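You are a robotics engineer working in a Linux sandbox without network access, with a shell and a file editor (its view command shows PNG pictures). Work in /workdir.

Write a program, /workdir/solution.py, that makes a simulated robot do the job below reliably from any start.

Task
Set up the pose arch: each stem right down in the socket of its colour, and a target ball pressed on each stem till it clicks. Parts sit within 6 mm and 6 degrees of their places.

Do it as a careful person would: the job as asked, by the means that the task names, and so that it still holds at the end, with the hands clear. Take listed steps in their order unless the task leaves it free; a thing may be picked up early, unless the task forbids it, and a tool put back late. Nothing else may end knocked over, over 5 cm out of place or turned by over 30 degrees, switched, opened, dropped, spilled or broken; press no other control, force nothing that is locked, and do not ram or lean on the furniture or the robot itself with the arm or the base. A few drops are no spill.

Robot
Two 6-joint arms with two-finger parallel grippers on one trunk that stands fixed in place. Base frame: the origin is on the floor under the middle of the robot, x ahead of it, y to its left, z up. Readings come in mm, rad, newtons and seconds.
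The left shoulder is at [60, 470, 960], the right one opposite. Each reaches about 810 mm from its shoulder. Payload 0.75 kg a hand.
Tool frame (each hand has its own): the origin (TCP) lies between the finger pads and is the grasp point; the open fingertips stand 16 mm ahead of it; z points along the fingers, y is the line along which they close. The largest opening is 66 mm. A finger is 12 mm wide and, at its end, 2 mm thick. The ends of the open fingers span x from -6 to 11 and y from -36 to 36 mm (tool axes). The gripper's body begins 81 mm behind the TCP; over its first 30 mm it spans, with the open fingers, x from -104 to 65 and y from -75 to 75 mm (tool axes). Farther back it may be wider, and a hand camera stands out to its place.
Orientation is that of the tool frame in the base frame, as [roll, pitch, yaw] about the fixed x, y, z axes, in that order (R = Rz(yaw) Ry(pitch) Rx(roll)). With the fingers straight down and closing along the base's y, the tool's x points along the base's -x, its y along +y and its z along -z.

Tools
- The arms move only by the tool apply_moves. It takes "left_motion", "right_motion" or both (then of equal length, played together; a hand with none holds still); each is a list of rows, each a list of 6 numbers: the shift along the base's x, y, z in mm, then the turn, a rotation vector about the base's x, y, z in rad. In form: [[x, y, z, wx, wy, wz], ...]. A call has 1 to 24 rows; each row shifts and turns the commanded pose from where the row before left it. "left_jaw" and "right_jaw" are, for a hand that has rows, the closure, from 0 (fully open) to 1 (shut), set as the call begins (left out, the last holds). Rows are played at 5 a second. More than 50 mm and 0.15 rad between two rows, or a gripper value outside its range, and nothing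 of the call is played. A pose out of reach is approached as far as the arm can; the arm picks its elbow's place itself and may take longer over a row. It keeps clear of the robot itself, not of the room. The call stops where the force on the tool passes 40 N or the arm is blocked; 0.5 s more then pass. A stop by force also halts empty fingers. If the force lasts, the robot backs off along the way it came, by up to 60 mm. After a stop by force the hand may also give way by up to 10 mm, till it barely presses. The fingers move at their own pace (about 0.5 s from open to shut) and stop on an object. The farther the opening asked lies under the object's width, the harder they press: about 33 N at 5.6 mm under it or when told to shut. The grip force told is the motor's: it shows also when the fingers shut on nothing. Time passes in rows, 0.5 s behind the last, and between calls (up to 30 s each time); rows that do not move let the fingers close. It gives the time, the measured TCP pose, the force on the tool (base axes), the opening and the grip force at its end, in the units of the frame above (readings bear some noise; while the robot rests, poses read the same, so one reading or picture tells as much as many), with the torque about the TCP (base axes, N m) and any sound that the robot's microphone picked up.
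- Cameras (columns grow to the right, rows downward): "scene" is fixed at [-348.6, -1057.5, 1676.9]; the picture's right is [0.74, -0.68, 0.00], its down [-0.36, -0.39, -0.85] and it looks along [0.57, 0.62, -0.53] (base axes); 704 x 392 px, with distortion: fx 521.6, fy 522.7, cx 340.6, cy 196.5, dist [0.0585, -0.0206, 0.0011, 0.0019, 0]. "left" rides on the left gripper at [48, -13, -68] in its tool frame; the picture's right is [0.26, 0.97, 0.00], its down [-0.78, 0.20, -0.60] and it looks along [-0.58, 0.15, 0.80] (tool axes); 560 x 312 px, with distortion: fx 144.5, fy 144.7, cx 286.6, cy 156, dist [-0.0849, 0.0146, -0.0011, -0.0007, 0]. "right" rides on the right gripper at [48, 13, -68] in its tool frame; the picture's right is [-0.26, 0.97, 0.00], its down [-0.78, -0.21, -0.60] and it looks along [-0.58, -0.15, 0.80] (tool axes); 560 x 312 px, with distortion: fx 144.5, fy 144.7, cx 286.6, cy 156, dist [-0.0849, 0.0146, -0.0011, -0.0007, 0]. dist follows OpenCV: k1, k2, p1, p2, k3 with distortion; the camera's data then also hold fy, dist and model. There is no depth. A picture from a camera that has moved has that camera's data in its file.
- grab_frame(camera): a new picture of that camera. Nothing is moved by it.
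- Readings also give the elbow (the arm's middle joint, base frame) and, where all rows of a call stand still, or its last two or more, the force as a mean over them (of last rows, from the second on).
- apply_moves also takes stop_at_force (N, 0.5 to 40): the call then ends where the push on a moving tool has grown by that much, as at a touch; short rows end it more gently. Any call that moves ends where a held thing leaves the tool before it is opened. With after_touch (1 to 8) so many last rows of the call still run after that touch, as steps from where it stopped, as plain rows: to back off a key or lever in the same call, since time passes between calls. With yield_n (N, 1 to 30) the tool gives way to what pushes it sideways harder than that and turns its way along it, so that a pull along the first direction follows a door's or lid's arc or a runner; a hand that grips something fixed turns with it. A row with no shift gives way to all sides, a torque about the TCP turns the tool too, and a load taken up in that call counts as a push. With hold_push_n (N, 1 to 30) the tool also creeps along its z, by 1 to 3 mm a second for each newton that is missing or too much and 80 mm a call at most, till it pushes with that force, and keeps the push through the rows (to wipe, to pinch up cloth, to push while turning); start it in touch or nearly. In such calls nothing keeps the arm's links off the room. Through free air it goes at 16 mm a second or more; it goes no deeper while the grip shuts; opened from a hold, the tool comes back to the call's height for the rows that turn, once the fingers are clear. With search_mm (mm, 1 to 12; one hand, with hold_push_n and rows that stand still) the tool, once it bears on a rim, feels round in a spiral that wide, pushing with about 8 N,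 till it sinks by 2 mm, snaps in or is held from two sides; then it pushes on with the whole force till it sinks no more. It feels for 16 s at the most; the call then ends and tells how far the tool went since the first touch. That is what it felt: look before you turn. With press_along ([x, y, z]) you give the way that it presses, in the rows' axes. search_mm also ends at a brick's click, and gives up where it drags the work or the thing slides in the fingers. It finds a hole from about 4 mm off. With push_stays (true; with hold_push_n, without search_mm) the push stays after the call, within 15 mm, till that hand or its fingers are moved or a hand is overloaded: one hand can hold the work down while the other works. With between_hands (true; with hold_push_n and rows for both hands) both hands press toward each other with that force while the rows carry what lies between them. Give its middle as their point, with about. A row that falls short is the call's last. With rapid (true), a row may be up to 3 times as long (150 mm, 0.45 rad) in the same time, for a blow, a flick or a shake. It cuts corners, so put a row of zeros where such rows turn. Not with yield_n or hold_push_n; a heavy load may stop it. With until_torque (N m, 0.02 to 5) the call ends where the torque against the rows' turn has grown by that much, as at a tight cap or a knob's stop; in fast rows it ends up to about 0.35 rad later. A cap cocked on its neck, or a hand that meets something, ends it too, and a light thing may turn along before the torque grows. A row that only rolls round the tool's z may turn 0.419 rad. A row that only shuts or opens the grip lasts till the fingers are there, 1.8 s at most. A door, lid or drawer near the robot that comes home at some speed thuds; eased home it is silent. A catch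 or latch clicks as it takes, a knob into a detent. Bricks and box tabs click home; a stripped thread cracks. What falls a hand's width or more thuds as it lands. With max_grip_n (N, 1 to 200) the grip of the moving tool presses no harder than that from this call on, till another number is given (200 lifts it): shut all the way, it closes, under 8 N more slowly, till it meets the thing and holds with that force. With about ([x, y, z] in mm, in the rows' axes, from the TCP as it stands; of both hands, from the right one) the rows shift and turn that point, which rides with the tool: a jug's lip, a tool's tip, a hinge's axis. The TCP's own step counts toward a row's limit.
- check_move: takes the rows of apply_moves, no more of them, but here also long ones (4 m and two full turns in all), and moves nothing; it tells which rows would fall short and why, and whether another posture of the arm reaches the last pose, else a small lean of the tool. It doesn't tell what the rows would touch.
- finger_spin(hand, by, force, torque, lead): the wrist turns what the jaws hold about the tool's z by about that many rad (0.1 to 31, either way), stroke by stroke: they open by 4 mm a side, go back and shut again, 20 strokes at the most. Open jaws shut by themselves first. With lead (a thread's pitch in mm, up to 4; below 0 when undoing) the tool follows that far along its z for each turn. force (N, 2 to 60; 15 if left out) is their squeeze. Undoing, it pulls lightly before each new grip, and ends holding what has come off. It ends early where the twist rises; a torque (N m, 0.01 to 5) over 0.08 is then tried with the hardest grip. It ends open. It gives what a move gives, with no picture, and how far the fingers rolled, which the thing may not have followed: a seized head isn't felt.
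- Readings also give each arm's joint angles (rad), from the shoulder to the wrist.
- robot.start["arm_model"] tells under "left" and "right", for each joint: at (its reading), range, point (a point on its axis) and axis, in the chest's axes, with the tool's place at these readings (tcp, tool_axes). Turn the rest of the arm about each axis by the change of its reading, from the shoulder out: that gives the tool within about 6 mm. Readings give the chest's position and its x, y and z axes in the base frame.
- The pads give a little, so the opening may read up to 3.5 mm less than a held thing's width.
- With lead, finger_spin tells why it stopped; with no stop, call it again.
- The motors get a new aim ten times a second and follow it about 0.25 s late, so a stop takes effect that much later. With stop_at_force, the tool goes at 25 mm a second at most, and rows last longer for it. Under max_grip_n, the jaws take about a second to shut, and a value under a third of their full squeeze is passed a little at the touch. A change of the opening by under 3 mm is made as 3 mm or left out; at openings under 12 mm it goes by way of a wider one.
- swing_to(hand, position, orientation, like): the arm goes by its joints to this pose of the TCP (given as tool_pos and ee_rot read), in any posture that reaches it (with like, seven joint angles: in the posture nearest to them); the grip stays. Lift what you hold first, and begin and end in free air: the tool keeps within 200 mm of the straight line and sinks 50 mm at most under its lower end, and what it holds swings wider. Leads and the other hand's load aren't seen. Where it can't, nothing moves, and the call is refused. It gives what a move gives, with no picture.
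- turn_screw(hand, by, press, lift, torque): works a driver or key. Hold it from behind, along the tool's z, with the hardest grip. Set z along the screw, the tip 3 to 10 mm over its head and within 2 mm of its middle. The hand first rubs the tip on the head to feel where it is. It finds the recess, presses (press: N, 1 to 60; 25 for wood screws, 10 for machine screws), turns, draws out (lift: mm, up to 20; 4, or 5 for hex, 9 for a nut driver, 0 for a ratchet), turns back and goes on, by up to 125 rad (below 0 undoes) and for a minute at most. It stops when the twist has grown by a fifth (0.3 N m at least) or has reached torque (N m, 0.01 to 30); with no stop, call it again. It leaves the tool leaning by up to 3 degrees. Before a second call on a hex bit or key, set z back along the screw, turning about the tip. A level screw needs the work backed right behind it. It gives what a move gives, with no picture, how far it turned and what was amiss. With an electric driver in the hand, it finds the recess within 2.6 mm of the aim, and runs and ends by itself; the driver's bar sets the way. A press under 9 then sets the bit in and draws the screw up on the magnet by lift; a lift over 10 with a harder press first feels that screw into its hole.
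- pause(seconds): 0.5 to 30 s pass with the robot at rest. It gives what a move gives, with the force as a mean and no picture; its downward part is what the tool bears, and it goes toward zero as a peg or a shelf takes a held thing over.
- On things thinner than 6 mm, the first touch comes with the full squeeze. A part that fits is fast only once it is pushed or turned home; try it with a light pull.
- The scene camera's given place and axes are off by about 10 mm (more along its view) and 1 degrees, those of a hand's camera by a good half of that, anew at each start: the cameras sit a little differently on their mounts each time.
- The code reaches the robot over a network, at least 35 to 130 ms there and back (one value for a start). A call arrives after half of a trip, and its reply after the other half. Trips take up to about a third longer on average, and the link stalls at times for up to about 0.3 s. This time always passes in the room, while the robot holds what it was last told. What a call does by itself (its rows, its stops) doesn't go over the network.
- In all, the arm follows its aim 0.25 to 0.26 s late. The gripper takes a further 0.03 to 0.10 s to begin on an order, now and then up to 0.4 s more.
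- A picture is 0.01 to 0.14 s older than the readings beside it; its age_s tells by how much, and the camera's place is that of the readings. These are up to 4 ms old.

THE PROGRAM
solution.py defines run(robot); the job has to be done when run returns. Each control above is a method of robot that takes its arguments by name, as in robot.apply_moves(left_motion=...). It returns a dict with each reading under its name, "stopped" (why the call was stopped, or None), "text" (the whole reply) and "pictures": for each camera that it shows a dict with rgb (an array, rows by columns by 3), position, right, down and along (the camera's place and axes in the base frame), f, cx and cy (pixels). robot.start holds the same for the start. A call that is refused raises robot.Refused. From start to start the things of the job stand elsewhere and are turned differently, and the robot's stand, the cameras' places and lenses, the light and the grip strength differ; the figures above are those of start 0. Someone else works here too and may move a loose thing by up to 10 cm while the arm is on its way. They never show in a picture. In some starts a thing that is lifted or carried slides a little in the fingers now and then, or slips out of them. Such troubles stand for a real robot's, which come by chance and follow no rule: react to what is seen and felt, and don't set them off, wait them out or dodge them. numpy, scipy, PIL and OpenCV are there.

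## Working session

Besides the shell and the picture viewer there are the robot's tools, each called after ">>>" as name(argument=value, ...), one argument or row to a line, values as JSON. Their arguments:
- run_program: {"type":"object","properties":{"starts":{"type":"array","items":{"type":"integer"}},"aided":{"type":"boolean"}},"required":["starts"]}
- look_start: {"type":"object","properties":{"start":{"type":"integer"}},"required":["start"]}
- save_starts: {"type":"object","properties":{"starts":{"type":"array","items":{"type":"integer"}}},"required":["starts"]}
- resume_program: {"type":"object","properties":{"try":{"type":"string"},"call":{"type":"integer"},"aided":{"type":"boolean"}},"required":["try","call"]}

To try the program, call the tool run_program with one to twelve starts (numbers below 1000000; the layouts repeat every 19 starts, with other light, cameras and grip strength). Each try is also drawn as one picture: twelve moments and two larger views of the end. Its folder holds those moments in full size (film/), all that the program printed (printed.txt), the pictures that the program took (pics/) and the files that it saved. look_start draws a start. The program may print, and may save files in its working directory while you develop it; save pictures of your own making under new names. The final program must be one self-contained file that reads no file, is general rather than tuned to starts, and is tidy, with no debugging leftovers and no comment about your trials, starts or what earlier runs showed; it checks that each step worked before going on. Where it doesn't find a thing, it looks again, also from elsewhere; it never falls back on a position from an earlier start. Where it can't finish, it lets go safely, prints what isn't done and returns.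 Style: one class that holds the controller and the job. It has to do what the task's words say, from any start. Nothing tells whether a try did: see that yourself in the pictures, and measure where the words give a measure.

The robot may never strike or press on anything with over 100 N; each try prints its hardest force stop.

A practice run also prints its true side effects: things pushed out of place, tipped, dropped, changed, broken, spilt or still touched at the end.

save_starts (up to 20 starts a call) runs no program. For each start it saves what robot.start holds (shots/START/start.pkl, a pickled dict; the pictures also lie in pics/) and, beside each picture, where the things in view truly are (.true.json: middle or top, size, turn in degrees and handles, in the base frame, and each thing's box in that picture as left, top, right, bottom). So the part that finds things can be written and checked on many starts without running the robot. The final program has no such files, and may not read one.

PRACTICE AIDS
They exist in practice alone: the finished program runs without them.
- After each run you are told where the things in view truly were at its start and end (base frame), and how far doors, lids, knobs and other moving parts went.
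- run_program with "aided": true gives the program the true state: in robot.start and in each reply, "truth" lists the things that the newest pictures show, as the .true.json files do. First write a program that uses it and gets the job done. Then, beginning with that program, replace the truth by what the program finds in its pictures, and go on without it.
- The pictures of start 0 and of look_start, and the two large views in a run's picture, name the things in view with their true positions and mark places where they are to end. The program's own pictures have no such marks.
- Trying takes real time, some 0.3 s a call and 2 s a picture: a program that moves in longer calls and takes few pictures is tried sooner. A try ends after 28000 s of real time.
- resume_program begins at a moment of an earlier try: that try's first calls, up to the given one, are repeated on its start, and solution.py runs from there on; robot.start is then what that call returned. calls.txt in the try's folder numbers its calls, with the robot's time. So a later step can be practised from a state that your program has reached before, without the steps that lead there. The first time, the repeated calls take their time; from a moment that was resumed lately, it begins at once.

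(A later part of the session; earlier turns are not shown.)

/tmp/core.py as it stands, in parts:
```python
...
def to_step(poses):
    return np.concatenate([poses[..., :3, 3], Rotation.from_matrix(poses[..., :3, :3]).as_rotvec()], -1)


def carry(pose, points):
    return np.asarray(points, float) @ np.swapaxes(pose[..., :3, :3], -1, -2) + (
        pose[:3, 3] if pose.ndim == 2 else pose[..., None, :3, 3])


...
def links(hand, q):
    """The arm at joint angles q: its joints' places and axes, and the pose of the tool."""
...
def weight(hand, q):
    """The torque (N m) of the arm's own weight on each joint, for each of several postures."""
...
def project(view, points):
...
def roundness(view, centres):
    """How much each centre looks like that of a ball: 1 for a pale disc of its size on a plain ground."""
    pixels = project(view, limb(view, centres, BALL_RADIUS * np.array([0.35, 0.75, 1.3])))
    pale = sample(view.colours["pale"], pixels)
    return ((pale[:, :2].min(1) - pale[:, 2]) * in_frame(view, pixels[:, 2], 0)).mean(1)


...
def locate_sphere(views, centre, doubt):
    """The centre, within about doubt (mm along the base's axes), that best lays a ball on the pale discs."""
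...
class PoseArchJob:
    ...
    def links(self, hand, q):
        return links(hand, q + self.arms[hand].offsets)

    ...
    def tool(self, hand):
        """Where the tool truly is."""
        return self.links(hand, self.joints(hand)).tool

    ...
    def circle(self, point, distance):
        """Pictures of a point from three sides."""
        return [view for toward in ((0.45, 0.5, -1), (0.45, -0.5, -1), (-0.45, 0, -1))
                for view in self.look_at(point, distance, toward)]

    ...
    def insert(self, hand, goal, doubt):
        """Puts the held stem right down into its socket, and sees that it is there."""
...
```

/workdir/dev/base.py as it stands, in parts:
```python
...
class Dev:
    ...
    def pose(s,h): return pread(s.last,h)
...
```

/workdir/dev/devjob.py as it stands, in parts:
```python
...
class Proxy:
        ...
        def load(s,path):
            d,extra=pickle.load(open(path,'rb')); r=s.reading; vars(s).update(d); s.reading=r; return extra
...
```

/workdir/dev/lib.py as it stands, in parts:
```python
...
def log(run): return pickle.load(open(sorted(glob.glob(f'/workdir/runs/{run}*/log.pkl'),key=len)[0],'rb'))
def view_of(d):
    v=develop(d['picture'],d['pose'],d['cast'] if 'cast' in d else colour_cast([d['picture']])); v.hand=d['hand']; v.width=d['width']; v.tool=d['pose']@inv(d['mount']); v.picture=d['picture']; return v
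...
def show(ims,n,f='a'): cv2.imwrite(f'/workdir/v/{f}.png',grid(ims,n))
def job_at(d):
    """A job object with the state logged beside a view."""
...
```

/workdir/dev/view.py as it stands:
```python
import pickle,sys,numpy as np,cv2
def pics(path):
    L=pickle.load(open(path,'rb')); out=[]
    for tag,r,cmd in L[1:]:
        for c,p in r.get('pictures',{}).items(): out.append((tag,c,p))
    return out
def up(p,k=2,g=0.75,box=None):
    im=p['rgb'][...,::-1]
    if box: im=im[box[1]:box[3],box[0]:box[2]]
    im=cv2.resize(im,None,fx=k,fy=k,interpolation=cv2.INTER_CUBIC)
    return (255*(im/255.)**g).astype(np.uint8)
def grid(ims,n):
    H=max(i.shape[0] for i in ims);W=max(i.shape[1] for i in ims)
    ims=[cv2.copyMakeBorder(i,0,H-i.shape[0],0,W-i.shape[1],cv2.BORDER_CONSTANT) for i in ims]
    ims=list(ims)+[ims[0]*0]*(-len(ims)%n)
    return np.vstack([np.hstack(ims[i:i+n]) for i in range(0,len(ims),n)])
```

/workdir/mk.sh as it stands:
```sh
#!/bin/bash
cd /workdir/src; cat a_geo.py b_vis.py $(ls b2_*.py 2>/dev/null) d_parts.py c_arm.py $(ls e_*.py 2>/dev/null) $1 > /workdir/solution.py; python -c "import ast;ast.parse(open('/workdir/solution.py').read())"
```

```bash
cd /workdir; cat > /tmp/t7.py <<'E'
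import sys; sys.path.insert(0,'/workdir/dev')
from lib import *
V,M=log('021_start1')
ims=[]
for d in V:
    if d['call'] in (855,857,860,900):
        J=job_at(d); v=view_of(d)
        print(d['call'],[(x['name'],x['centre']) for x in d['truth'] if 'ball' in x['name'] or 'yel' in x['name']])
        im=up(v.picture,1,0.7)
        for b in J.balls:
            if b.state=='fitted':
                print('  ',b.pose[:3,3],carry(inv(v.tool),b.pose[:3,3]))
                for u in project(v,carry(b.pose,b.hull)): cv2.circle(im,tuple(np.clip(u,-999,999).round().astype(int)),1,(255,255,0),-1)
        for c in ('yellow','green','red'):
            for u in project(v,carry(J.stems[c].pose,J.stems[c].hull)): cv2.circle(im,tuple(np.clip(u,-999,999).round().astype(int)),1,(255,0,255),-1)
        ims.append(im)
show(ims,2)
E
python /tmp/t7.py; ls runs/021_start1/film
```

```text
855 [('yellow stem', [492.0, -38.0, 842.0]), ('target ball', [510.0, -120.0, 940.0]), ('target ball', [471.0, -19.0, 898.0]), ('target ball', [512.0, -303.0, 840.0]), ('target ball', [436.0, -415.0, 753.0]), ('target ball', [465.0, 81.0, 885.0])]
   [ 511.23 -122.83  946.91] [  73.33 -206.11   -0.14]
   [ 510.25 -306.85  846.53] [ 261.25 -297.6   -16.3 ]
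   [474.91 -19.48 905.27] [ 49.53 -91.68  -8.75]
857 [('yellow stem', [492.0, -38.0, 842.0]), ('target ball', [510.0, -120.0, 940.0]), ('target ball', [471.0, -19.0, 898.0]), ('target ball', [512.0, -303.0, 840.0]), ('target ball', [436.0, -415.0, 753.0]), ('target ball', [500.0, 92.0, 853.0])]
   [ 511.23 -122.83  946.91] [  60.98 -221.84  -42.15]
   [ 510.25 -306.85  846.53] [ 250.89 -309.23  -57.66]
   [474.91 -19.48 905.27] [  34.78 -107.91  -50.43]
860 [('yellow stem', [492.0, -38.0, 842.0]), ('target ball', [510.0, -120.0, 940.0]), ('target ball', [471.0, -19.0, 898.0]), ('target ball', [512.0, -303.0, 840.0]), ('target ball', [436.0, -415.0, 753.0]), ('target ball', [502.0, 73.0, 856.0])]
   [ 511.23 -122.83  946.91] [  42.18 -205.66  -42.37]
   [ 510.25 -306.85  846.53] [ 228.04 -300.32  -63.29]
   [474.91 -19.48 905.27] [ 20.33 -90.71 -49.  ]
900 [('yellow stem', [404.0, -6.0, 754.0]), ('target ball', [510.0, -120.0, 940.0]), ('target ball', [463.0, -21.0, 763.0]), ('target ball', [512.0, -303.0, 840.0]), ('target ball', [436.0, -415.0, 753.0]), ('target ball', [509.0, 63.0, 840.0])]
   [515.91  62.29 847.28] [ 2.4   2.2  54.77]
   [ 511.23 -122.83  946.91] [  25.78 -198.38   -3.89]
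   [ 510.25 -306.85  846.53] [ 212.76 -291.61  -20.88]
   [474.91 -19.48 905.27] [  3.16 -83.62 -11.29]
00_0s.png
01_51s.png
02_93s.png
03_148s.png
04_210s.png
05_331s.png
06_464s.png
07_671s.png
08_786s.png
09_971s.png
10_1134s.png
11_1395s.png
```

View /workdir/v/a.png

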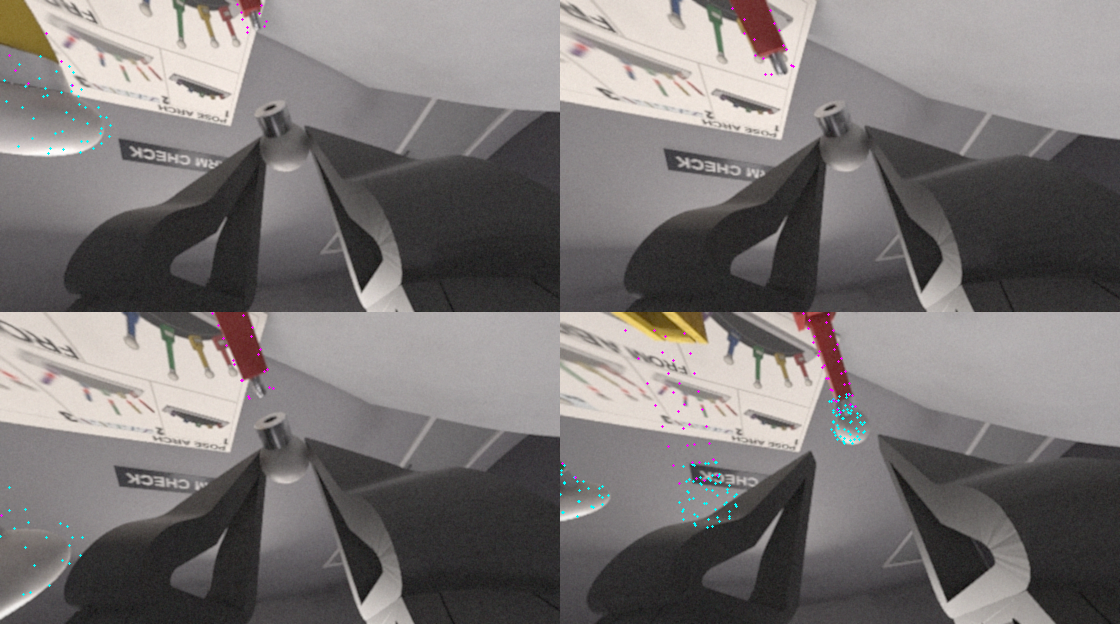

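```bash
cd /workdir; cat > src/z_t9.py <<'E'

import sys,pickle,time; sys.path.insert(0,'/workdir/dev')
def run(robot):
    np.set_printoptions(precision=1,suppress=True,linewidth=200)
    V,M=pickle.load(open('/workdir/runs/021_start1/log.pkl','rb'))
    last=[m for m in M if m[0]<=860 and m[1]=='right'][-1]
    aim=links('right',last[4]).tool
    for m in M:
        if 860<m[0]<=899:
            new=links('right',m[4]).tool
            st=np.r_[new[:3,3]-aim[:3,3],to_step(new@inv(aim))[3:]]; n=int(norm(st[:3])/12)+1
            k={'right_jaw':1-42/66} if m[7]=='release' else {}
            r=robot.apply_moves(right_motion=[(st/n).tolist()]*n+[[0]*6]*(3 if k else 1),**k); aim=new
            g=robot.grab_frame(camera='scene' if m[0] in (861,872,885,893,897,898,899) else 'right')
            t=[(x['name'][:3],x['centre']) for x in g['truth'] if 'yellow' in x['name'] or ('ball' in x['name'] and abs(x['centre'][1]+19)<40)]
            print(m[0],m[7],np.array(r['right_tool_pos']),links('right',m[3]).tool[:3,3],t,[l for l in r['text'].split('\n') if l.startswith('heard')])
E
./mk.sh z_t9.py; ls runs/021_start1/pics | tail -5
```

```text
984_right.png
986_right.json
986_right.png
989_right.json
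989_right.png
```

>>> resume_program(
  try="021_start1",
  call=860,
  aided=true,
)

```text
start 1: the program ran to its end; ended at 1226 s after 78 calls; force stops 0; side effects: none; picture: runs/022_start1/film.png
truly, at the start (base frame, mm): red stem middle [370.0, 125.0, 788.0], turned -90.0 degrees; yellow stem middle [370.0, 260.0, 798.0], turned -90.0 degrees; green stem middle [370.0, 80.0, 808.0], turned -90.0 degrees; blue stem middle [370.0, 170.0, 798.0], turned -90.0 degrees; purple stem middle [370.0, 215.0, 788.0], turned -90.0 degrees; target ball middle [393.0, -146.0, 753.0], turned -114.0 degrees; target ball middle [418.0, -273.0, 753.0], turned 33.0 degrees; target ball middle [500.0, -433.0, 753.0], turned 110.0 degrees; target ball middle [436.0, -415.0, 753.0], turned -36.0 degrees; target ball middle [304.0, -364.0, 753.0], turned 152.0 degrees
truly, at the end (base frame, mm): red stem middle [510.0, 31.0, 799.0], turned -90.0 degrees; yellow stem middle [492.0, -38.0, 842.0], turned -90.0 degrees; green stem middle [510.0, -120.0, 868.0], turned -90.0 degrees; blue stem middle [492.0, -202.0, 842.0], turned 174.0 degrees; purple stem middle [511.0, -271.0, 799.0], turned -90.0 degrees; target ball middle [510.0, -120.0, 940.0], turned 171.0 degrees; target ball middle [471.0, -18.0, 897.0], turned -24.0 degrees; target ball middle [512.0, -303.0, 840.0], turned -177.0 degrees; target ball middle [436.0, -415.0, 753.0], turned -36.0 degrees; target ball middle [511.0, 63.0, 840.0], turned -168.0 degrees; leaflet middle [739.0, -161.0, 873.0], turned -96.0 degrees
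[471.0, -19.0, 898.0])] []
879 move [499.8  77.7 857.3] [500.   77.  857.1] [('yel', [492.0, -38.0, 842.0]), ('tar', [471.0, -19.0, 898.0])] []
880 move [500.2  78.3 857.9] [500.2  77.4 857.6] [('yel', [492.0, -38.0, 842.0]), ('tar', [471.0, -19.0, 898.0])] []
881 move [500.3  78.3 857.9] [500.4  77.6 858. ] [('yel', [492.0, -38.0, 842.0]), ('tar', [471.0, -19.0, 898.0])] []
882 move [500.4  78.4 857.9] [500.5  78.1 858.6] [('yel', [492.0, -38.0, 842.0]), ('tar', [471.0, -19.0, 898.0])] []
883 push [497.4  75.8 856.7] [498.2  75.4 857. ] [('yel', [492.0, -38.0, 842.0]), ('tar', [471.0, -19.0, 898.0])] []
884 push [499.   77.7 855.7] [499.4  76.7 856.1] [('yel', [492.0, -38.0, 842.0]), ('tar', [471.0, -19.0, 898.0])] []
885 push [494.7  77.2 854.5] [495.6  76.4 855.5] [('yel', [492.0, -38.0, 842.0]), ('tar', [471.0, -19.0, 898.0])] []
886 move [494.9  78.9 856. ] [495.   77.3 855.5] [('yel', [492.0, -38.0, 842.0]), ('tar', [471.0, -19.0, 898.0])] []
887 move [500.2  77.2 856.7] [501.1  76.9 856.7] [('yel', [492.0, -38.0, 842.0]), ('tar', [471.0, -19.0, 898.0])] []
888 move [500.8  78.4 857.9] [501.4  77.1 856.9] [('yel', [492.0, -38.0, 842.0]), ('tar', [471.0, -19.0, 898.0])] []
889 move [500.7  78.3 857.3] [502.   77.8 857.3] [('yel', [492.0, -38.0, 842.0]), ('tar', [471.0, -19.0, 898.0])] []
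890 move [499.5  74.9 859.6] [499.5  73.3 859.8] [('yel', [492.0, -38.0, 842.0]), ('tar', [471.0, -19.0, 898.0])] []
891 move [500.9  77.8 858.7] [501.5  76.8 858.7] [('yel', [492.0, -38.0, 842.0]), ('tar', [471.0, -19.0, 898.0])] []
892 push [498.4  76.9 855.4] [499.5  72.6 849.1] [('yel', [492.0, -38.0, 842.0]), ('tar', [471.0, -19.0, 898.0])] []
893 push [497.6  68.4 852.8] [498.   68.6 852.7] [('yel', [492.0, -38.0, 842.0]), ('tar', [471.0, -19.0, 898.0])] []
894 push [502.7  70.7 850.8] [502.   70.5 850.9] [('yel', [492.0, -38.0, 842.0]), ('tar', [471.0, -19.0, 898.0])] []
895 push [503.1  70.7 850.4] [503.4  70.7 850.4] [('yel', [492.0, -38.0, 842.0]), ('tar', [471.0, -19.0, 898.0])] []
896 push [500.5  66.6 852.9] [501.2  66.6 852.9] [('yel', [492.0, -38.0, 842.0]), ('tar', [471.0, -19.0, 898.0])] []
897 push [503.5  69.3 849.6] [505.1  68.6 849.9] [('yel', [492.0, -38.0, 842.0]), ('tar', [471.0, -19.0, 898.0])] ['heard: snap']
898 release [503.7  63.9 840.3] [502.6  63.5 839.2] [('yel', [492.0, -38.0, 842.0]), ('tar', [471.0, -18.0, 897.0])] []
899 move [458.9  58.  859.9] [459.   57.4 860.4] [('yel', [492.0, -38.0, 842.0]), ('tar', [471.0, -18.0, 897.0])] []
```

```bash
cd /workdir; cat > src/z_t9.py <<'E'

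import sys,pickle,time; sys.path.insert(0,'/workdir/dev')
def run(robot):
    np.set_printoptions(precision=1,suppress=True,linewidth=200)
    V,M=pickle.load(open('/workdir/runs/021_start1/log.pkl','rb'))
    print(robot.start['text'][:300])
    def see(c):
        g=robot.grab_frame(camera=c)
        print(c,[(x['name'][:3],x['centre']) for x in g['truth'] if 'yellow' in x['name'] or ('ball' in x['name'] and abs(x['centre'][1]+19)<40)])
    see('scene'); see('right'); see('left')
    a,b=[links('right',m[4]).tool for m in M if m[0] in (898,899)]
    st=np.r_[b[:3,3]-a[:3,3],to_step(b@inv(a))[3:]]
    for k in range(3):
        r=robot.apply_moves(right_motion=[(st/3).tolist(),[0]*6]); print(r['right_tool_pos'],r['right_contact_force']); see('scene'); see('right')
E
./mk.sh z_t9.py
```

```text
(no output)
```

>>> resume_program(
  try="021_start1",
  call=898,
  aided=true,
)

```text
start 1: the program ran to its end; ended at 1223 s after 12 calls; force stops 0; side effects: none; picture: runs/023_start1/film.png
truly, at the start (base frame, mm): red stem middle [370.0, 125.0, 788.0], turned -90.0 degrees; yellow stem middle [370.0, 260.0, 798.0], turned -90.0 degrees; green stem middle [370.0, 80.0, 808.0], turned -90.0 degrees; blue stem middle [370.0, 170.0, 798.0], turned -90.0 degrees; purple stem middle [370.0, 215.0, 788.0], turned -90.0 degrees; target ball middle [393.0, -146.0, 753.0], turned -114.0 degrees; target ball middle [418.0, -273.0, 753.0], turned 33.0 degrees; target ball middle [500.0, -433.0, 753.0], turned 110.0 degrees; target ball middle [436.0, -415.0, 753.0], turned -36.0 degrees; target ball middle [304.0, -364.0, 753.0], turned 152.0 degrees
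truly, at the end (base frame, mm): red stem middle [510.0, 31.0, 799.0], turned -90.0 degrees; yellow stem middle [348.0, -47.0, 749.0], turned 49.0 degrees; green stem middle [510.0, -120.0, 868.0], turned -90.0 degrees; blue stem middle [492.0, -202.0, 842.0], turned 174.0 degrees; purple stem middle [511.0, -271.0, 799.0], turned -90.0 degrees; target ball middle [510.0, -120.0, 940.0], turned 171.0 degrees; target ball middle [395.0, -87.0, 753.0], turned 56.0 degrees; target ball middle [512.0, -303.0, 840.0], turned -177.0 degrees; target ball middle [436.0, -415.0, 753.0], turned -36.0 degrees; target ball middle [509.0, 63.0, 840.0], turned -168.0 degrees; leaflet middle [739.0, -161.0, 873.0], turned -96.0 degrees
time: 1218.9
left_tool_pos: [339.4, 521.0, 1036.5]
left_ee_rot: [3.14, -0.01, -3.138]
left_contact_force: [-0.9, 0.4, 0.8]
left_mean force: [-0.26, -0.05, 0.29]
left_wrist_torque: [0.01, -0.01, -0.02]
left_width: 31.7
left_grip_force: 0.1
left_joint angles: [-0.178, -0.237, 0.0, 1.906, -0.003, 1.484
scene [('yel', [483.0, -27.0, 862.0]), ('tar', [460.0, -4.0, 915.0])]
right [('yel', [483.0, -27.0, 862.0]), ('tar', [460.0, -4.0, 916.0])]
left [('yel', [482.0, -27.0, 862.0]), ('tar', [460.0, -4.0, 916.0])]
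[489.3, 63.1, 849.2] [6.7, 13.8, -6.2]
scene [('yel', [370.0, -17.0, 750.0]), ('tar', [424.0, -47.0, 754.0])]
right [('yel', [361.0, -31.0, 750.0])]
[474.1, 60.7, 854.4] [6.0, 12.3, -6.9]
scene [('yel', [348.0, -47.0, 749.0])]
right [('yel', [348.0, -47.0, 749.0])]
[458.0, 57.4, 859.5] [4.6, 11.8, -6.4]
scene [('yel', [348.0, -47.0, 749.0])]
right [('yel', [348.0, -47.0, 749.0])]
```

```bash
cd /workdir; ls runs/023_start1/pics | tail -30; python - <<'E'
import cv2,glob,numpy as np
f=sorted(glob.glob('/workdir/runs/023_start1/pics/*.png'),key=lambda s:int(s.split('/')[-1].split('_')[0]))[-9:]
print(f)
s=cv2.imread([x for x in f if 'scene' in x][0]); s=cv2.resize(s[90:290,230:510],None,fx=4,fy=4,interpolation=cv2.INTER_CUBIC)
r=cv2.imread([x for x in f if 'right' in x][0]); l=cv2.imread([x for x in f if 'left' in x][0])
im=np.vstack([s,np.hstack([r,l])]); im=(255*(im/255)**0.6).astype(np.uint8); cv2.imwrite('/workdir/v/a.png',im)
E
```

```text
961_scene.json
961_scene.png
962_right.json
962_right.png
963_left.json
963_left.png
965_scene.json
965_scene.png
966_right.json
966_right.png
968_scene.json
968_scene.png
969_right.json
969_right.png
971_scene.json
971_scene.png
972_right.json
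972_right.png
['/workdir/runs/023_start1/pics/961_scene.png', '/workdir/runs/023_start1/pics/962_right.png', '/workdir/runs/023_start1/pics/963_left.png', '/workdir/runs/023_start1/pics/965_scene.png', '/workdir/runs/023_start1/pics/966_right.png', '/workdir/runs/023_start1/pics/968_scene.png', '/workdir/runs/023_start1/pics/969_right.png', '/workdir/runs/023_start1/pics/971_scene.png', '/workdir/runs/023_start1/pics/972_right.png']
```

View /workdir/v/a.png

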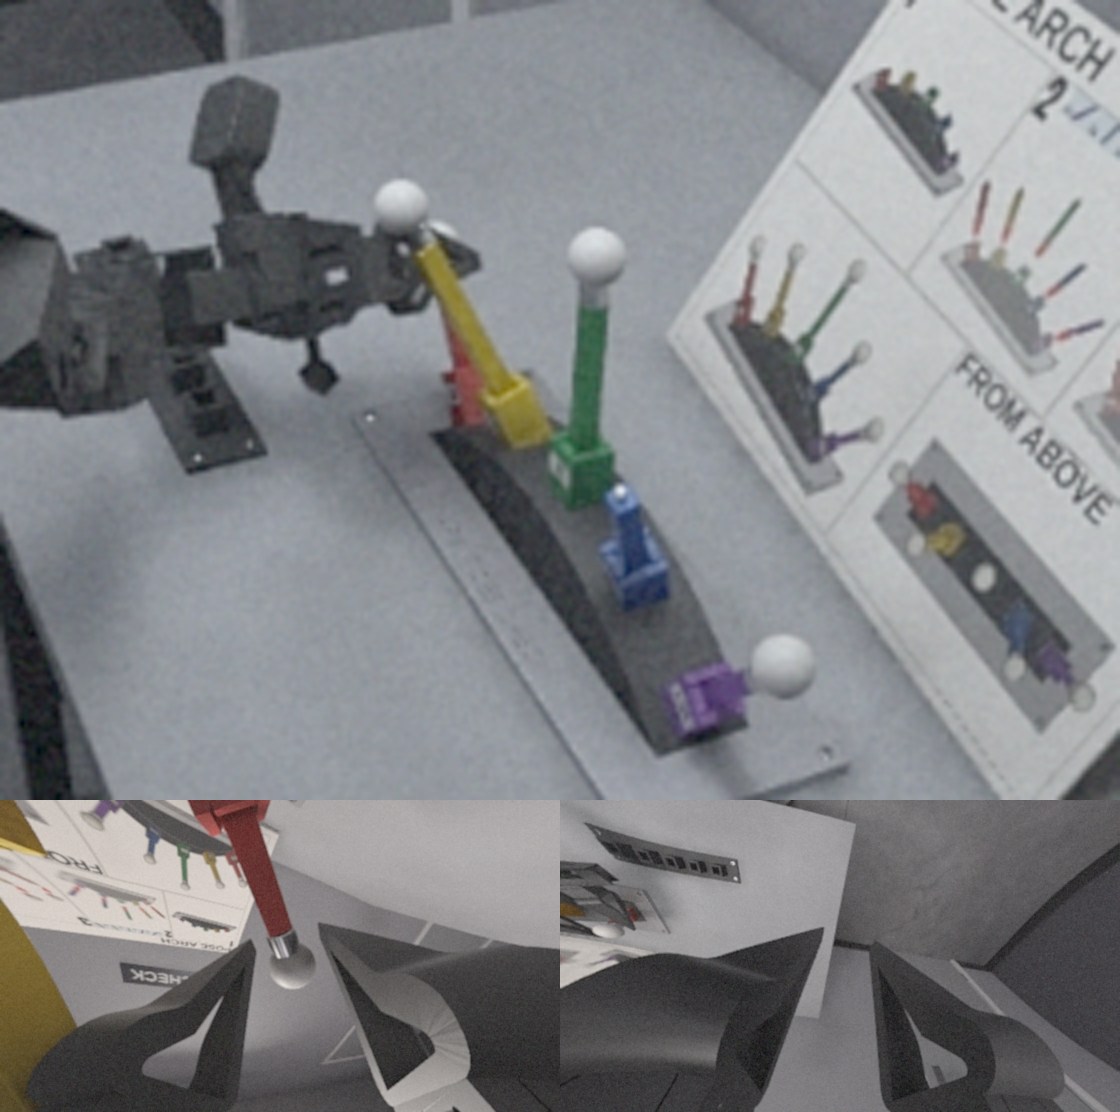

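```bash
cd /workdir; awk 'NR>=852 && NR<=901 {printf "%s:%.1f ", $1, $2-p} {p=$2}' runs/021_start1/calls.txt; echo; cat > src/z_t9.py <<'E'

def run(robot):
    for c in ('scene','right'):
        g=robot.grab_frame(camera=c)
        print(c,[(x['name'][:3],x['centre']) for x in g['truth'] if 'yellow' in x['name'] or ('ball' in x['name'] and abs(x['centre'][1]+19)<40)])
E
./mk.sh z_t9.py
```

```text
852:0.2 853:5.7 854:4.4 855:0.1 856:1.8 857:0.1 858:1.4 859:1.0 860:0.2 861:1.1 862:1.0 863:1.1 864:1.0 865:1.1 866:1.0 867:1.1 868:1.0 869:1.1 870:1.4 871:1.5 872:1.6 873:1.1 874:1.0 875:1.1 876:1.0 877:1.1 878:1.0 879:1.1 880:1.1 881:1.0 882:1.0 883:1.3 884:1.5 885:1.4 886:1.1 887:1.0 888:1.1 889:1.1 890:1.0 891:1.1 892:1.2 893:1.5 894:1.6 895:1.3 896:1.2 897:1.7 898:1.6 899:1.7 900:0.1 901:1.5 
```

>>> resume_program(
  try="021_start1",
  call=891,
  aided=true,
)

```text
start 1: the program ran to its end; ended at 1209 s after 2 calls; force stops 0; side effects: arch ball4 is still touched; picture: runs/024_start1/film.png
truly, at the start (base frame, mm): red stem middle [370.0, 125.0, 788.0], turned -90.0 degrees; yellow stem middle [370.0, 260.0, 798.0], turned -90.0 degrees; green stem middle [370.0, 80.0, 808.0], turned -90.0 degrees; blue stem middle [370.0, 170.0, 798.0], turned -90.0 degrees; purple stem middle [370.0, 215.0, 788.0], turned -90.0 degrees; target ball middle [393.0, -146.0, 753.0], turned -114.0 degrees; target ball middle [418.0, -273.0, 753.0], turned 33.0 degrees; target ball middle [500.0, -433.0, 753.0], turned 110.0 degrees; target ball middle [436.0, -415.0, 753.0], turned -36.0 degrees; target ball middle [304.0, -364.0, 753.0], turned 152.0 degrees
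truly, at the end (base frame, mm): red stem middle [510.0, 31.0, 799.0], turned -90.0 degrees; yellow stem middle [492.0, -38.0, 842.0], turned -90.0 degrees; green stem middle [510.0, -120.0, 868.0], turned -90.0 degrees; blue stem middle [492.0, -202.0, 842.0], turned 174.0 degrees; purple stem middle [511.0, -271.0, 799.0], turned -90.0 degrees; target ball middle [510.0, -120.0, 940.0], turned 171.0 degrees; target ball middle [471.0, -19.0, 898.0], turned -24.0 degrees; target ball middle [512.0, -303.0, 840.0], turned -177.0 degrees; target ball middle [436.0, -415.0, 753.0], turned -36.0 degrees; target ball middle [510.0, 69.0, 849.0], turned -168.0 degrees; leaflet middle [739.0, -161.0, 873.0], turned -96.0 degrees
scene [('yel', [492.0, -38.0, 842.0]), ('tar', [471.0, -19.0, 898.0])]
right [('yel', [492.0, -38.0, 842.0]), ('tar', [471.0, -19.0, 898.0])]
```

>>> resume_program(
  try="021_start1",
  call=897,
  aided=true,
)

```text
start 1: the program ran to its end; ended at 1218 s after 2 calls; force stops 0; side effects: arch ball4 is still touched; picture: runs/025_start1/film.png
truly, at the start (base frame, mm): red stem middle [370.0, 125.0, 788.0], turned -90.0 degrees; yellow stem middle [370.0, 260.0, 798.0], turned -90.0 degrees; green stem middle [370.0, 80.0, 808.0], turned -90.0 degrees; blue stem middle [370.0, 170.0, 798.0], turned -90.0 degrees; purple stem middle [370.0, 215.0, 788.0], turned -90.0 degrees; target ball middle [393.0, -146.0, 753.0], turned -114.0 degrees; target ball middle [418.0, -273.0, 753.0], turned 33.0 degrees; target ball middle [500.0, -433.0, 753.0], turned 110.0 degrees; target ball middle [436.0, -415.0, 753.0], turned -36.0 degrees; target ball middle [304.0, -364.0, 753.0], turned 152.0 degrees
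truly, at the end (base frame, mm): red stem middle [511.0, 31.0, 799.0], turned -91.0 degrees; yellow stem middle [492.0, -38.0, 842.0], turned -90.0 degrees; green stem middle [510.0, -120.0, 868.0], turned -90.0 degrees; blue stem middle [492.0, -202.0, 842.0], turned 174.0 degrees; purple stem middle [511.0, -271.0, 799.0], turned -90.0 degrees; target ball middle [510.0, -120.0, 940.0], turned 171.0 degrees; target ball middle [471.0, -19.0, 898.0], turned -24.0 degrees; target ball middle [512.0, -303.0, 840.0], turned -177.0 degrees; target ball middle [436.0, -415.0, 753.0], turned -36.0 degrees; target ball middle [513.0, 61.0, 841.0], turned -169.0 degrees; leaflet middle [739.0, -161.0, 873.0], turned -96.0 degrees
scene [('yel', [492.0, -38.0, 842.0]), ('tar', [471.0, -19.0, 898.0])]
right [('yel', [492.0, -38.0, 842.0]), ('tar', [471.0, -19.0, 898.0])]
```

>>> resume_program(
  try="021_start1",
  call=894,
  aided=true,
)

```text
start 1: the program ran to its end; ended at 1213 s after 2 calls; force stops 0; side effects: arch ball4 is still touched; picture: runs/026_start1/film.png
truly, at the start (base frame, mm): red stem middle [370.0, 125.0, 788.0], turned -90.0 degrees; yellow stem middle [370.0, 260.0, 798.0], turned -90.0 degrees; green stem middle [370.0, 80.0, 808.0], turned -90.0 degrees; blue stem middle [370.0, 170.0, 798.0], turned -90.0 degrees; purple stem middle [370.0, 215.0, 788.0], turned -90.0 degrees; target ball middle [393.0, -146.0, 753.0], turned -114.0 degrees; target ball middle [418.0, -273.0, 753.0], turned 33.0 degrees; target ball middle [500.0, -433.0, 753.0], turned 110.0 degrees; target ball middle [436.0, -415.0, 753.0], turned -36.0 degrees; target ball middle [304.0, -364.0, 753.0], turned 152.0 degrees
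truly, at the end (base frame, mm): red stem middle [510.0, 31.0, 799.0], turned -90.0 degrees; yellow stem middle [492.0, -38.0, 842.0], turned -90.0 degrees; green stem middle [510.0, -120.0, 868.0], turned -90.0 degrees; blue stem middle [492.0, -202.0, 842.0], turned 174.0 degrees; purple stem middle [511.0, -271.0, 799.0], turned -90.0 degrees; target ball middle [510.0, -120.0, 940.0], turned 171.0 degrees; target ball middle [471.0, -19.0, 898.0], turned -24.0 degrees; target ball middle [512.0, -303.0, 840.0], turned -177.0 degrees; target ball middle [436.0, -415.0, 753.0], turned -36.0 degrees; target ball middle [511.0, 63.0, 841.0], turned -168.0 degrees; leaflet middle [739.0, -161.0, 873.0], turned -96.0 degrees
scene [('yel', [492.0, -38.0, 842.0]), ('tar', [471.0, -19.0, 898.0])]
right [('yel', [492.0, -38.0, 842.0]), ('tar', [471.0, -19.0, 898.0])]
```

```bash
cd /workdir; cat > /tmp/t6.py <<'E'
import sys; sys.path.insert(0,'/workdir/dev')
from lib import *
V,M=log('021_start1')
np.set_printoptions(precision=1)
for m in M:
    if 853<m[0]<900:
        print(m[0],m[7],'moved',1000*(m[3]-m[2]),'cmd-meas',1000*(m[4]-m[3]),'mm',links('right',m[4]).tool[:3,3]-links('right',m[3]).tool[:3,3], 'load',weight('right',m[3][None])[0,1:3])
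E
python /tmp/t6.py; grep -n bias runs/021_start1/printed.txt | cut -c1-400
```

```text
854 go moved [  289.3   438.2  -606.4 -1984.9   -70.8  3279. ] cmd-meas [  4.   -5.9 -17.9  -8.1   2.7  -3.4] mm [-0.9  4.7 12.2] load [9.  3.5]
856 take_aim moved [ -48.7  182.6 -270.8   48.8  -52.4 -130.5] cmd-meas [-10.1  30.1 -92.   15.3  -4.7 -42.6] mm [ 9.2  4.2 13. ] load [9.4 3.6]
858 move moved [ -16.8 -103.8  184.6  -89.6  -19.6  153.7] cmd-meas [ -8.7 -12.5 -49.7  -3.1  -3.  -14. ] mm [ 8.4  4.5 28.5] load [9.2 3.6]
859 move moved [ -4.2  -2.6  39.1 -38.2  -1.9  52.5] cmd-meas [ -9.1  15.  -51.7   3.6  -0.1 -18.8] mm [8.1 2.2 9.4] load [9.2 3.5]
861 move moved [-10.1   0.7  -0.4  28.2  -9.1 -31. ] cmd-meas [ -8.8  16.2 -64.5  10.2  -1.  -33. ] mm [ 8.8  4.  12.6] load [9.2 3.5]
862 move moved [-0.6 -0.8  1.7 -0.5 -2.3  0.9] cmd-meas [ -8.2  17.  -66.2  10.7   1.5 -33.9] mm [ 8.7  3.9 12.8] load [9.2 3.5]
863 move moved [ 0.   0.2 -0.1 -0.1  0.   0.2] cmd-meas [ -8.2  16.8 -66.1  10.8   1.6 -34. ] mm [ 8.7  3.9 12.9] load [9.2 3.5]
864 move moved [ 0.3  1.5 -3.5  3.2  1.8 -4. ] cmd-meas [ -8.5  15.2 -62.6   7.6  -0.1 -30. ] mm [ 8.6  3.9 12.9] load [9.2 3.5]
865 move moved [-0.2  0.   0.3 -0.4 -0.2  0.5] cmd-meas [ -8.3  15.2 -62.9   8.   -0.1 -30.5] mm [ 8.5  4.  13. ] load [9.2 3.5]
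866 move moved [0. 0. 0. 0. 0. 0.] cmd-meas [ -8.3  15.2 -62.9   8.   -0.1 -30.5] mm [ 8.5  4.  13. ] load [9.2 3.5]
867 move moved [-0.2  0.4 -0.5 -0.  -0.2 -0.1] cmd-meas [ -8.1  14.8 -62.4   8.    0.  -30.4] mm [ 8.4  4.  13.1] load [9.2 3.5]
868 move moved [ 0.2  0.4 -0.5  0.2  0.2 -0.2] cmd-meas [ -8.3  14.4 -61.9   7.8  -0.2 -30.3] mm [ 8.5  3.9 13.2] load [9.2 3.5]
869 move moved [-0.2  0.4 -0.5 -0.  -0.2 -0.1] cmd-meas [ -8.2  14.  -61.4   7.8  -0.  -30.2] mm [ 8.4  3.9 13.3] load [9.2 3.5]
870 push moved [  0.8  -0.7  12.2 -18.9   1.9  11. ] cmd-meas [-11.4  11.3 -51.    5.2  -1.4 -12.9] mm [ 9.5  1.7 11.2] load [9.1 3.5]
871 push moved [ 0.1 -1.3  5.5 -8.4 -0.3  7.2] cmd-meas [-12.2  11.9 -50.5  14.1  -1.1 -13.4] mm [9.9 0.5 9.5] load [9.1 3.5]
872 push moved [ 1.2 -3.3  7.1 -5.8  0.1  8. ] cmd-meas [-14.3  14.1 -49.   13.5  -0.8 -11.8] mm [10.8 -0.8  7.5] load [9.1 3.5]
873 move moved [ 11.2  -0.3  -4.8  35.   12.1 -20.6] cmd-meas [ -4.    0.6 -44.3  -4.1  -4.6 -14.1] mm [ 5.3  6.2 16.9] load [9.1 3.5]
874 move moved [-13.1   4.1 -26.5   1.2 -11.8 -11.1] cmd-meas [ -8.6  15.2 -60.7   2.6  -2.2 -24.2] mm [ 8.4  4.2 12.8] load [9.2 3.5]
875 move moved [-0.3  8.6 -6.6 -0.5 -1.8 -0.1] cmd-meas [ -9.5  17.8 -64.1   3.1  -0.8 -27.2] mm [ 9.1  3.8 12.3] load [9.2 3.5]
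876 move moved [ 0.5  6.2 -6.5  1.8  3.2 -1.8] cmd-meas [-10.   18.5 -65.7   1.3  -4.1 -25.4] mm [ 9.3  4.4 12.4] load [9.2 3.5]
877 move moved [-0.3  0.1 -0.4 -0.3 -0.4  0.8] cmd-meas [ -9.6  22.2 -71.3   1.6  -3.6 -26.2] mm [ 9.4  4.9 12.1] load [9.2 3.5]
878 move moved [-0.6 -1.7  3.2 -2.4 -3.   2.2] cmd-meas [ -9.1  23.9 -74.5   4.   -0.6 -28.4] mm [ 9.4  4.8 12.1] load [9.2 3.5]
879 move moved [ 0.1  4.  -5.8  1.   1.8 -1.9] cmd-meas [ -9.2  19.9 -68.7   3.   -2.5 -26.5] mm [ 9.1  4.6 12.6] load [9.2 3.5]
880 move moved [ 0.3  2.3 -5.5  1.5  1.7 -1.4] cmd-meas [ -9.5  20.2 -68.5   1.5  -4.1 -25. ] mm [ 9.1  4.7 12.3] load [9.2 3.5]
881 move moved [-0.6 -1.3  0.3  0.9 -2.6 -1.4] cmd-meas [ -9.   22.9 -72.3   0.6  -1.5 -23.6] mm [ 9.1  4.9 12.3] load [9.2 3.5]
882 move moved [  0.1   2.   -0.5 -11.9   1.8   5.1] cmd-meas [ -9.1  20.9 -71.9  10.5  -3.5 -28.7] mm [ 9.   4.6 12. ] load [9.2 3.5]
883 push moved [  0.2 -15.8  37.8 -17.7  -2.1  10.9] cmd-meas [-11.    6.1 -38.7  16.5  -1.1 -16.2] mm [ 8.5 -0.4  8.5] load [9.2 3.5]
884 push moved [ -0.4  12.  -17.6  -2.3   2.3  18.7] cmd-meas [-11.9  21.7 -63.4  11.5  -3.  -15.1] mm [10.1  2.   8. ] load [9.2 3.5]
885 push moved [  4.5  -9.8  26.9 -20.6   3.    1.5] cmd-meas [-17.3  30.5 -27.6  26.2  -5.8 -19.7] mm [  9.6  -7.3 -14.3] load [9.1 3.5]
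886 move moved [  4.    5.8 -25.   44.9   4.7 -17.7] cmd-meas [ -0.5  20.2 -68.7   1.2  -0.9 -23.9] mm [ 4.4  8.5 12.6] load [9.2 3.5]
887 move moved [ -9.9   8.4 -20.5   1.2  -9.2 -12.5] cmd-meas [ -8.4  21.5 -72.3   3.8  -2.5 -27.2] mm [ 8.8  5.2 12.7] load [9.2 3.5]
888 move moved [-0.5  0.3 -1.  -1.1 -1.4 -0.3] cmd-meas [ -8.3  22.  -74.2   4.9  -1.6 -29.6] mm [ 8.9  5.2 13.1] load [9.2 3.5]
889 move moved [  0.7   7.1 -14.3   4.8   4.6 -10.5] cmd-meas [ -5.1  14.9 -59.9   0.2  -6.1 -19.1] mm [ 6.2  6.2 12.7] load [9.2 3.5]
890 move moved [  0.1 -30.9  50.2  -5.8  -0.4   3.8] cmd-meas [ -9.  -13.8 -49.7   3.8  -5.8 -14.7] mm [ 8.8  5.2 27.9] load [9.2 3.5]
891 move moved [ -0.3  22.3 -35.9  -1.3   0.5   3.2] cmd-meas [ -8.7  20.6 -72.4   7.2  -6.3 -26.6] mm [ 8.8  5.5 12.7] load [9.2 3.5]
892 push moved [ -1.4  -2.9  38.3 -24.8  -1.9  17. ] cmd-meas [ -8.8  22.8 -38.2  17.6  -4.1 -11. ] mm [ 6.3 -0.7 -3.7] load [9.1 3.5]
893 push moved [ -2.  -29.3  48.6 -19.8  -3.1  53. ] cmd-meas [-11.7 -10.9 -42.9   4.1   0.7 -14.5] mm [10.2  2.1 23.5] load [9.1 3.4]
894 push moved [ -4.4  21.5 -32.5  -3.5  -1.5   2.4] cmd-meas [-32.   34.7 -65.8  23.    3.1 -36. ] mm [20.8 -9.8 -1.1] load [9.1 3.5]
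895 push moved [ -0.3  10.4 -17.5   5.6   6.2 -10.8] cmd-meas [-49.1  33.4 -40.5  26.9  -2.3 -24.6] mm [ 27.3 -21.1 -11.1] load [9.2 3.5]
896 push moved [ -2.1 -35.4  51.7   3.3 -13.3   3.1] cmd-meas [-72.   20.1 -22.7  32.7  11.5 -26.6] mm [ 38.5 -35.9  -8.2] load [9.1 3.4]
897 push moved [ -2.9  30.4 -39.3 -13.3   8.5  11.8] cmd-meas [-94.3  56.4 -34.9  51.9   4.1 -35.5] mm [ 47.7 -49.6 -31.5] load [9.1 3.5]
898 release moved [ 0.8  1.2 26.   2.9  4.4  5.9] cmd-meas [ -5.  -10.8 -61.6  -4.9  -5.2 -14.4] mm [ 8.   9.9 31.3] load [9.1 3.4]
899 move moved [  67.  -134.1  213.   -26.2   70.2   98.6] cmd-meas [ -3.2 -18.5 -29.  -10.3  -1.2   3.6] mm [ 4.6  6.8 23.7] load [8.7 3.2]
15:left off [-1.04 -0.08 -0.04  1.81 -1.36  2.39] mount [ 47.63 -12.59 -64.47] [-0.01 -0.05 -0.07 -0.01  0.25  0.04] n 9 chi [0.9 0.8 1.1 0.4 0.7 0.4 0.6 2.3 0.4] bias [ 0.5  2.2 -5.3 -0.4  0.  -1.6  0.4 -2.3  2.   0.2  0.7  1.9]
16:right off [-0.57 -0.45  0.33  1.06 -0.1   2.92] mount [ 45.96  12.38 -63.41] [-0.16  0.04  0.05 -0.01  0.2   0.05] n 10 chi [1.1 1.4 1.1 0.7 0.9 0.3 0.4 0.6 2.  1.1] bias [-0.1  4.1  2.1  0.   0.6 -0.3  0.8 -1.9 -0.6  0.9 -1.4  1.4]
```

```bash
cd /workdir; cat > /tmp/t7.py <<'E'
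import sys; sys.path.insert(0,'/workdir/dev')
from lib import *
ims=[]
for run in ('021_start1','021_start11','019_start0','019_start13','019_start5'):
  V,M=log(run); out=[]
  for d in V:
    if d['by'][0]=='take' and not d['load']:
        J=job_at(d); v=view_of(d)
        bs=[b for b in J.balls if b.state=='loose' and norm(carry(inv(v.tool),b.pose[:3,3])-(3,0,52))<8]
        if not bs: continue
        c=locate_sphere([v],bs[0].pose[:3,3],(4,4,1.2)); r=roundness(v,c[None])[0]; out.append(round(r,2))
        if r<0.62 and len(ims)<8 and (run!='021_start1' or d['call']<520 or d['call']>670):
            im=up(v.picture,2,0.7); p=cv2.cvtColor((v.colours['pale']*255).astype(np.uint8),cv2.COLOR_GRAY2BGR); p=cv2.resize(p,None,fx=2,fy=2)
            ims+= [im[80:400,380:760],p[80:400,380:760]]; print(run,d['call'],r)
  print(run,out)
show(ims,4)
E
python /tmp/t7.py; sed -n 1,60p src/b_vis.py
```

```text
021_start1 507 0.4386212
021_start1 518 0.45523167
021_start1 672 0.5047561
021_start1 683 0.56097126
021_start1 [np.float32(0.65), np.float32(0.77), np.float32(0.44), np.float32(0.46), np.float32(0.46), np.float32(0.5), np.float32(0.55), np.float32(0.52), np.float32(0.5), np.float32(0.44), np.float32(0.48), np.float32(0.49), np.float32(0.54), np.float32(0.54), np.float32(0.52), np.float32(0.45), np.float32(0.48), np.float32(0.5), np.float32(0.56), np.float32(0.88), np.float32(0.68), np.float32(0.56)]
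021_start11 [np.float32(0.77), np.float32(0.95), np.float32(0.9), np.float32(0.77), np.float32(0.91), np.float32(0.96), np.float32(0.62)]
019_start0 [np.float32(0.97), np.float32(0.85), np.float32(0.91), np.float32(0.85), np.float32(0.87), np.float32(0.78), np.float32(0.78), np.float32(0.92)]
019_start13 [np.float32(0.95), np.float32(0.88), np.float32(0.94), np.float32(0.91), np.float32(0.9), np.float32(0.86)]
019_start5 [np.float32(0.95), np.float32(0.97), np.float32(0.86), np.float32(0.98), np.float32(0.97), np.float32(0.98), np.float32(0.57), np.float32(0.96), np.float32(0.92), np.float32(0.78), np.float32(0.71), np.float32(0.97), np.float32(0.9)]

# --------------------------------------------------------------------------------- vision

def colour_cast(pictures):
    """The tint of the brighter half of these pictures, which is the table's."""
    smooth = np.vstack([cv2.GaussianBlur(picture["rgb"].astype(np.float32), (0, 0), 1.0) for picture in pictures])
    grey = smooth.mean(2)
    bright = (grey >= np.median(grey)) & (grey < 245)
    return np.median(smooth[bright] / (grey[bright, None] + 1e-3), axis=0)


def develop(picture, pose, cast):
    """A white-balanced picture with its lens, its camera's pose and a map of each colour."""
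    image = picture["rgb"].astype(np.float32) / cast
    hue, saturation, value = cv2.split(cv2.cvtColor(cv2.GaussianBlur(image, (0, 0), 0.7) / 255, cv2.COLOR_RGB2HSV))
    coloured = np.clip((saturation * value / (value + 0.047) - 0.17) / 0.15, 0, 1)
    colours = {name: coloured * np.clip((30 - np.abs((hue - centre + 180) % 360 - 180)) / 10, 0, 1)
               for name, centre in HUES.items()}
    smooth = cv2.GaussianBlur(image, (0, 0), 1.0)
    grey = smooth.mean(2)
    level = np.percentile(grey, 80)
    colours["dark"] = np.clip(2.5 - 4 * grey / level, 0, 1)
    # The balls are a shade warmer than the table, on their shaded side too.
    warmth = (smooth[..., 0] - smooth[..., 2]) / np.maximum(grey, 0.85 * level) / 0.05
    colours["pale"] = np.maximum(np.clip(warmth, 0, 1), picture["rgb"].max(2) > 247) * (1 - coloured)
    return Record(image=image, grey=image.mean(2) / level, colours=colours, pose=pose, size=np.array(grey.shape[::-1]),
                  focal=np.array([picture["f"], picture["fy"]]), centre=np.array([picture["cx"], picture["cy"]]),
                  lens=np.array(picture["dist"], float))


def project(view, points):
    local = (points - view.pose[:3, 3]) @ view.pose[:3, :3]
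    depth = np.maximum(local[..., 2], 1.0)
    x, y = local[..., 0] / depth, local[..., 1] / depth
    k1, k2, p1, p2 = view.lens[:4]
    r2 = x * x + y * y
    gain = 1 + r2 * (k1 + r2 * k2)
    return view.centre + view.focal * np.stack([x * gain + 2 * p1 * x * y + p2 * (r2 + 2 * x * x),
                                                y * gain + p1 * (r2 + 2 * y * y) + 2 * p2 * x * y], -1)


def rays(view, pixels):
    matrix = np.array([[view.focal[0], 0, view.centre[0]], [0, view.focal[1], view.centre[1]], [0, 0, 1]])
    flat = cv2.undistortPointsIter(np.asarray(pixels, float).reshape(-1, 1, 2), matrix, view.lens,
                                   None, None, (3, 50, 1e-6))[:, 0]
    return unit(np.c_[flat, np.ones(len(flat))]) @ view.pose[:3, :3].T


def in_frame(view, pixels, margin=3):
    return ((pixels > margin) & (pixels < view.size - 1 - margin)).all(-1)


def sample(layer, pixels):
    """The values of a picture or a map at fractional pixels."""
    flat = np.clip(pixels, -9, 9999).reshape(-1, 2).astype(np.float32)
    grid = np.resize(flat, (len(flat) // 1024 + 1, 1024, 2)) if len(flat) else np.zeros((1, 1, 2), np.float32)
    values = cv2.remap(layer, grid, None, cv2.INTER_CUBIC, borderMode=cv2.BORDER_REPLICATE)
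    return values.reshape((-1,) + layer.shape[2:])[:len(flat)].reshape(pixels.shape[:-1] + layer.shape[2:])
```

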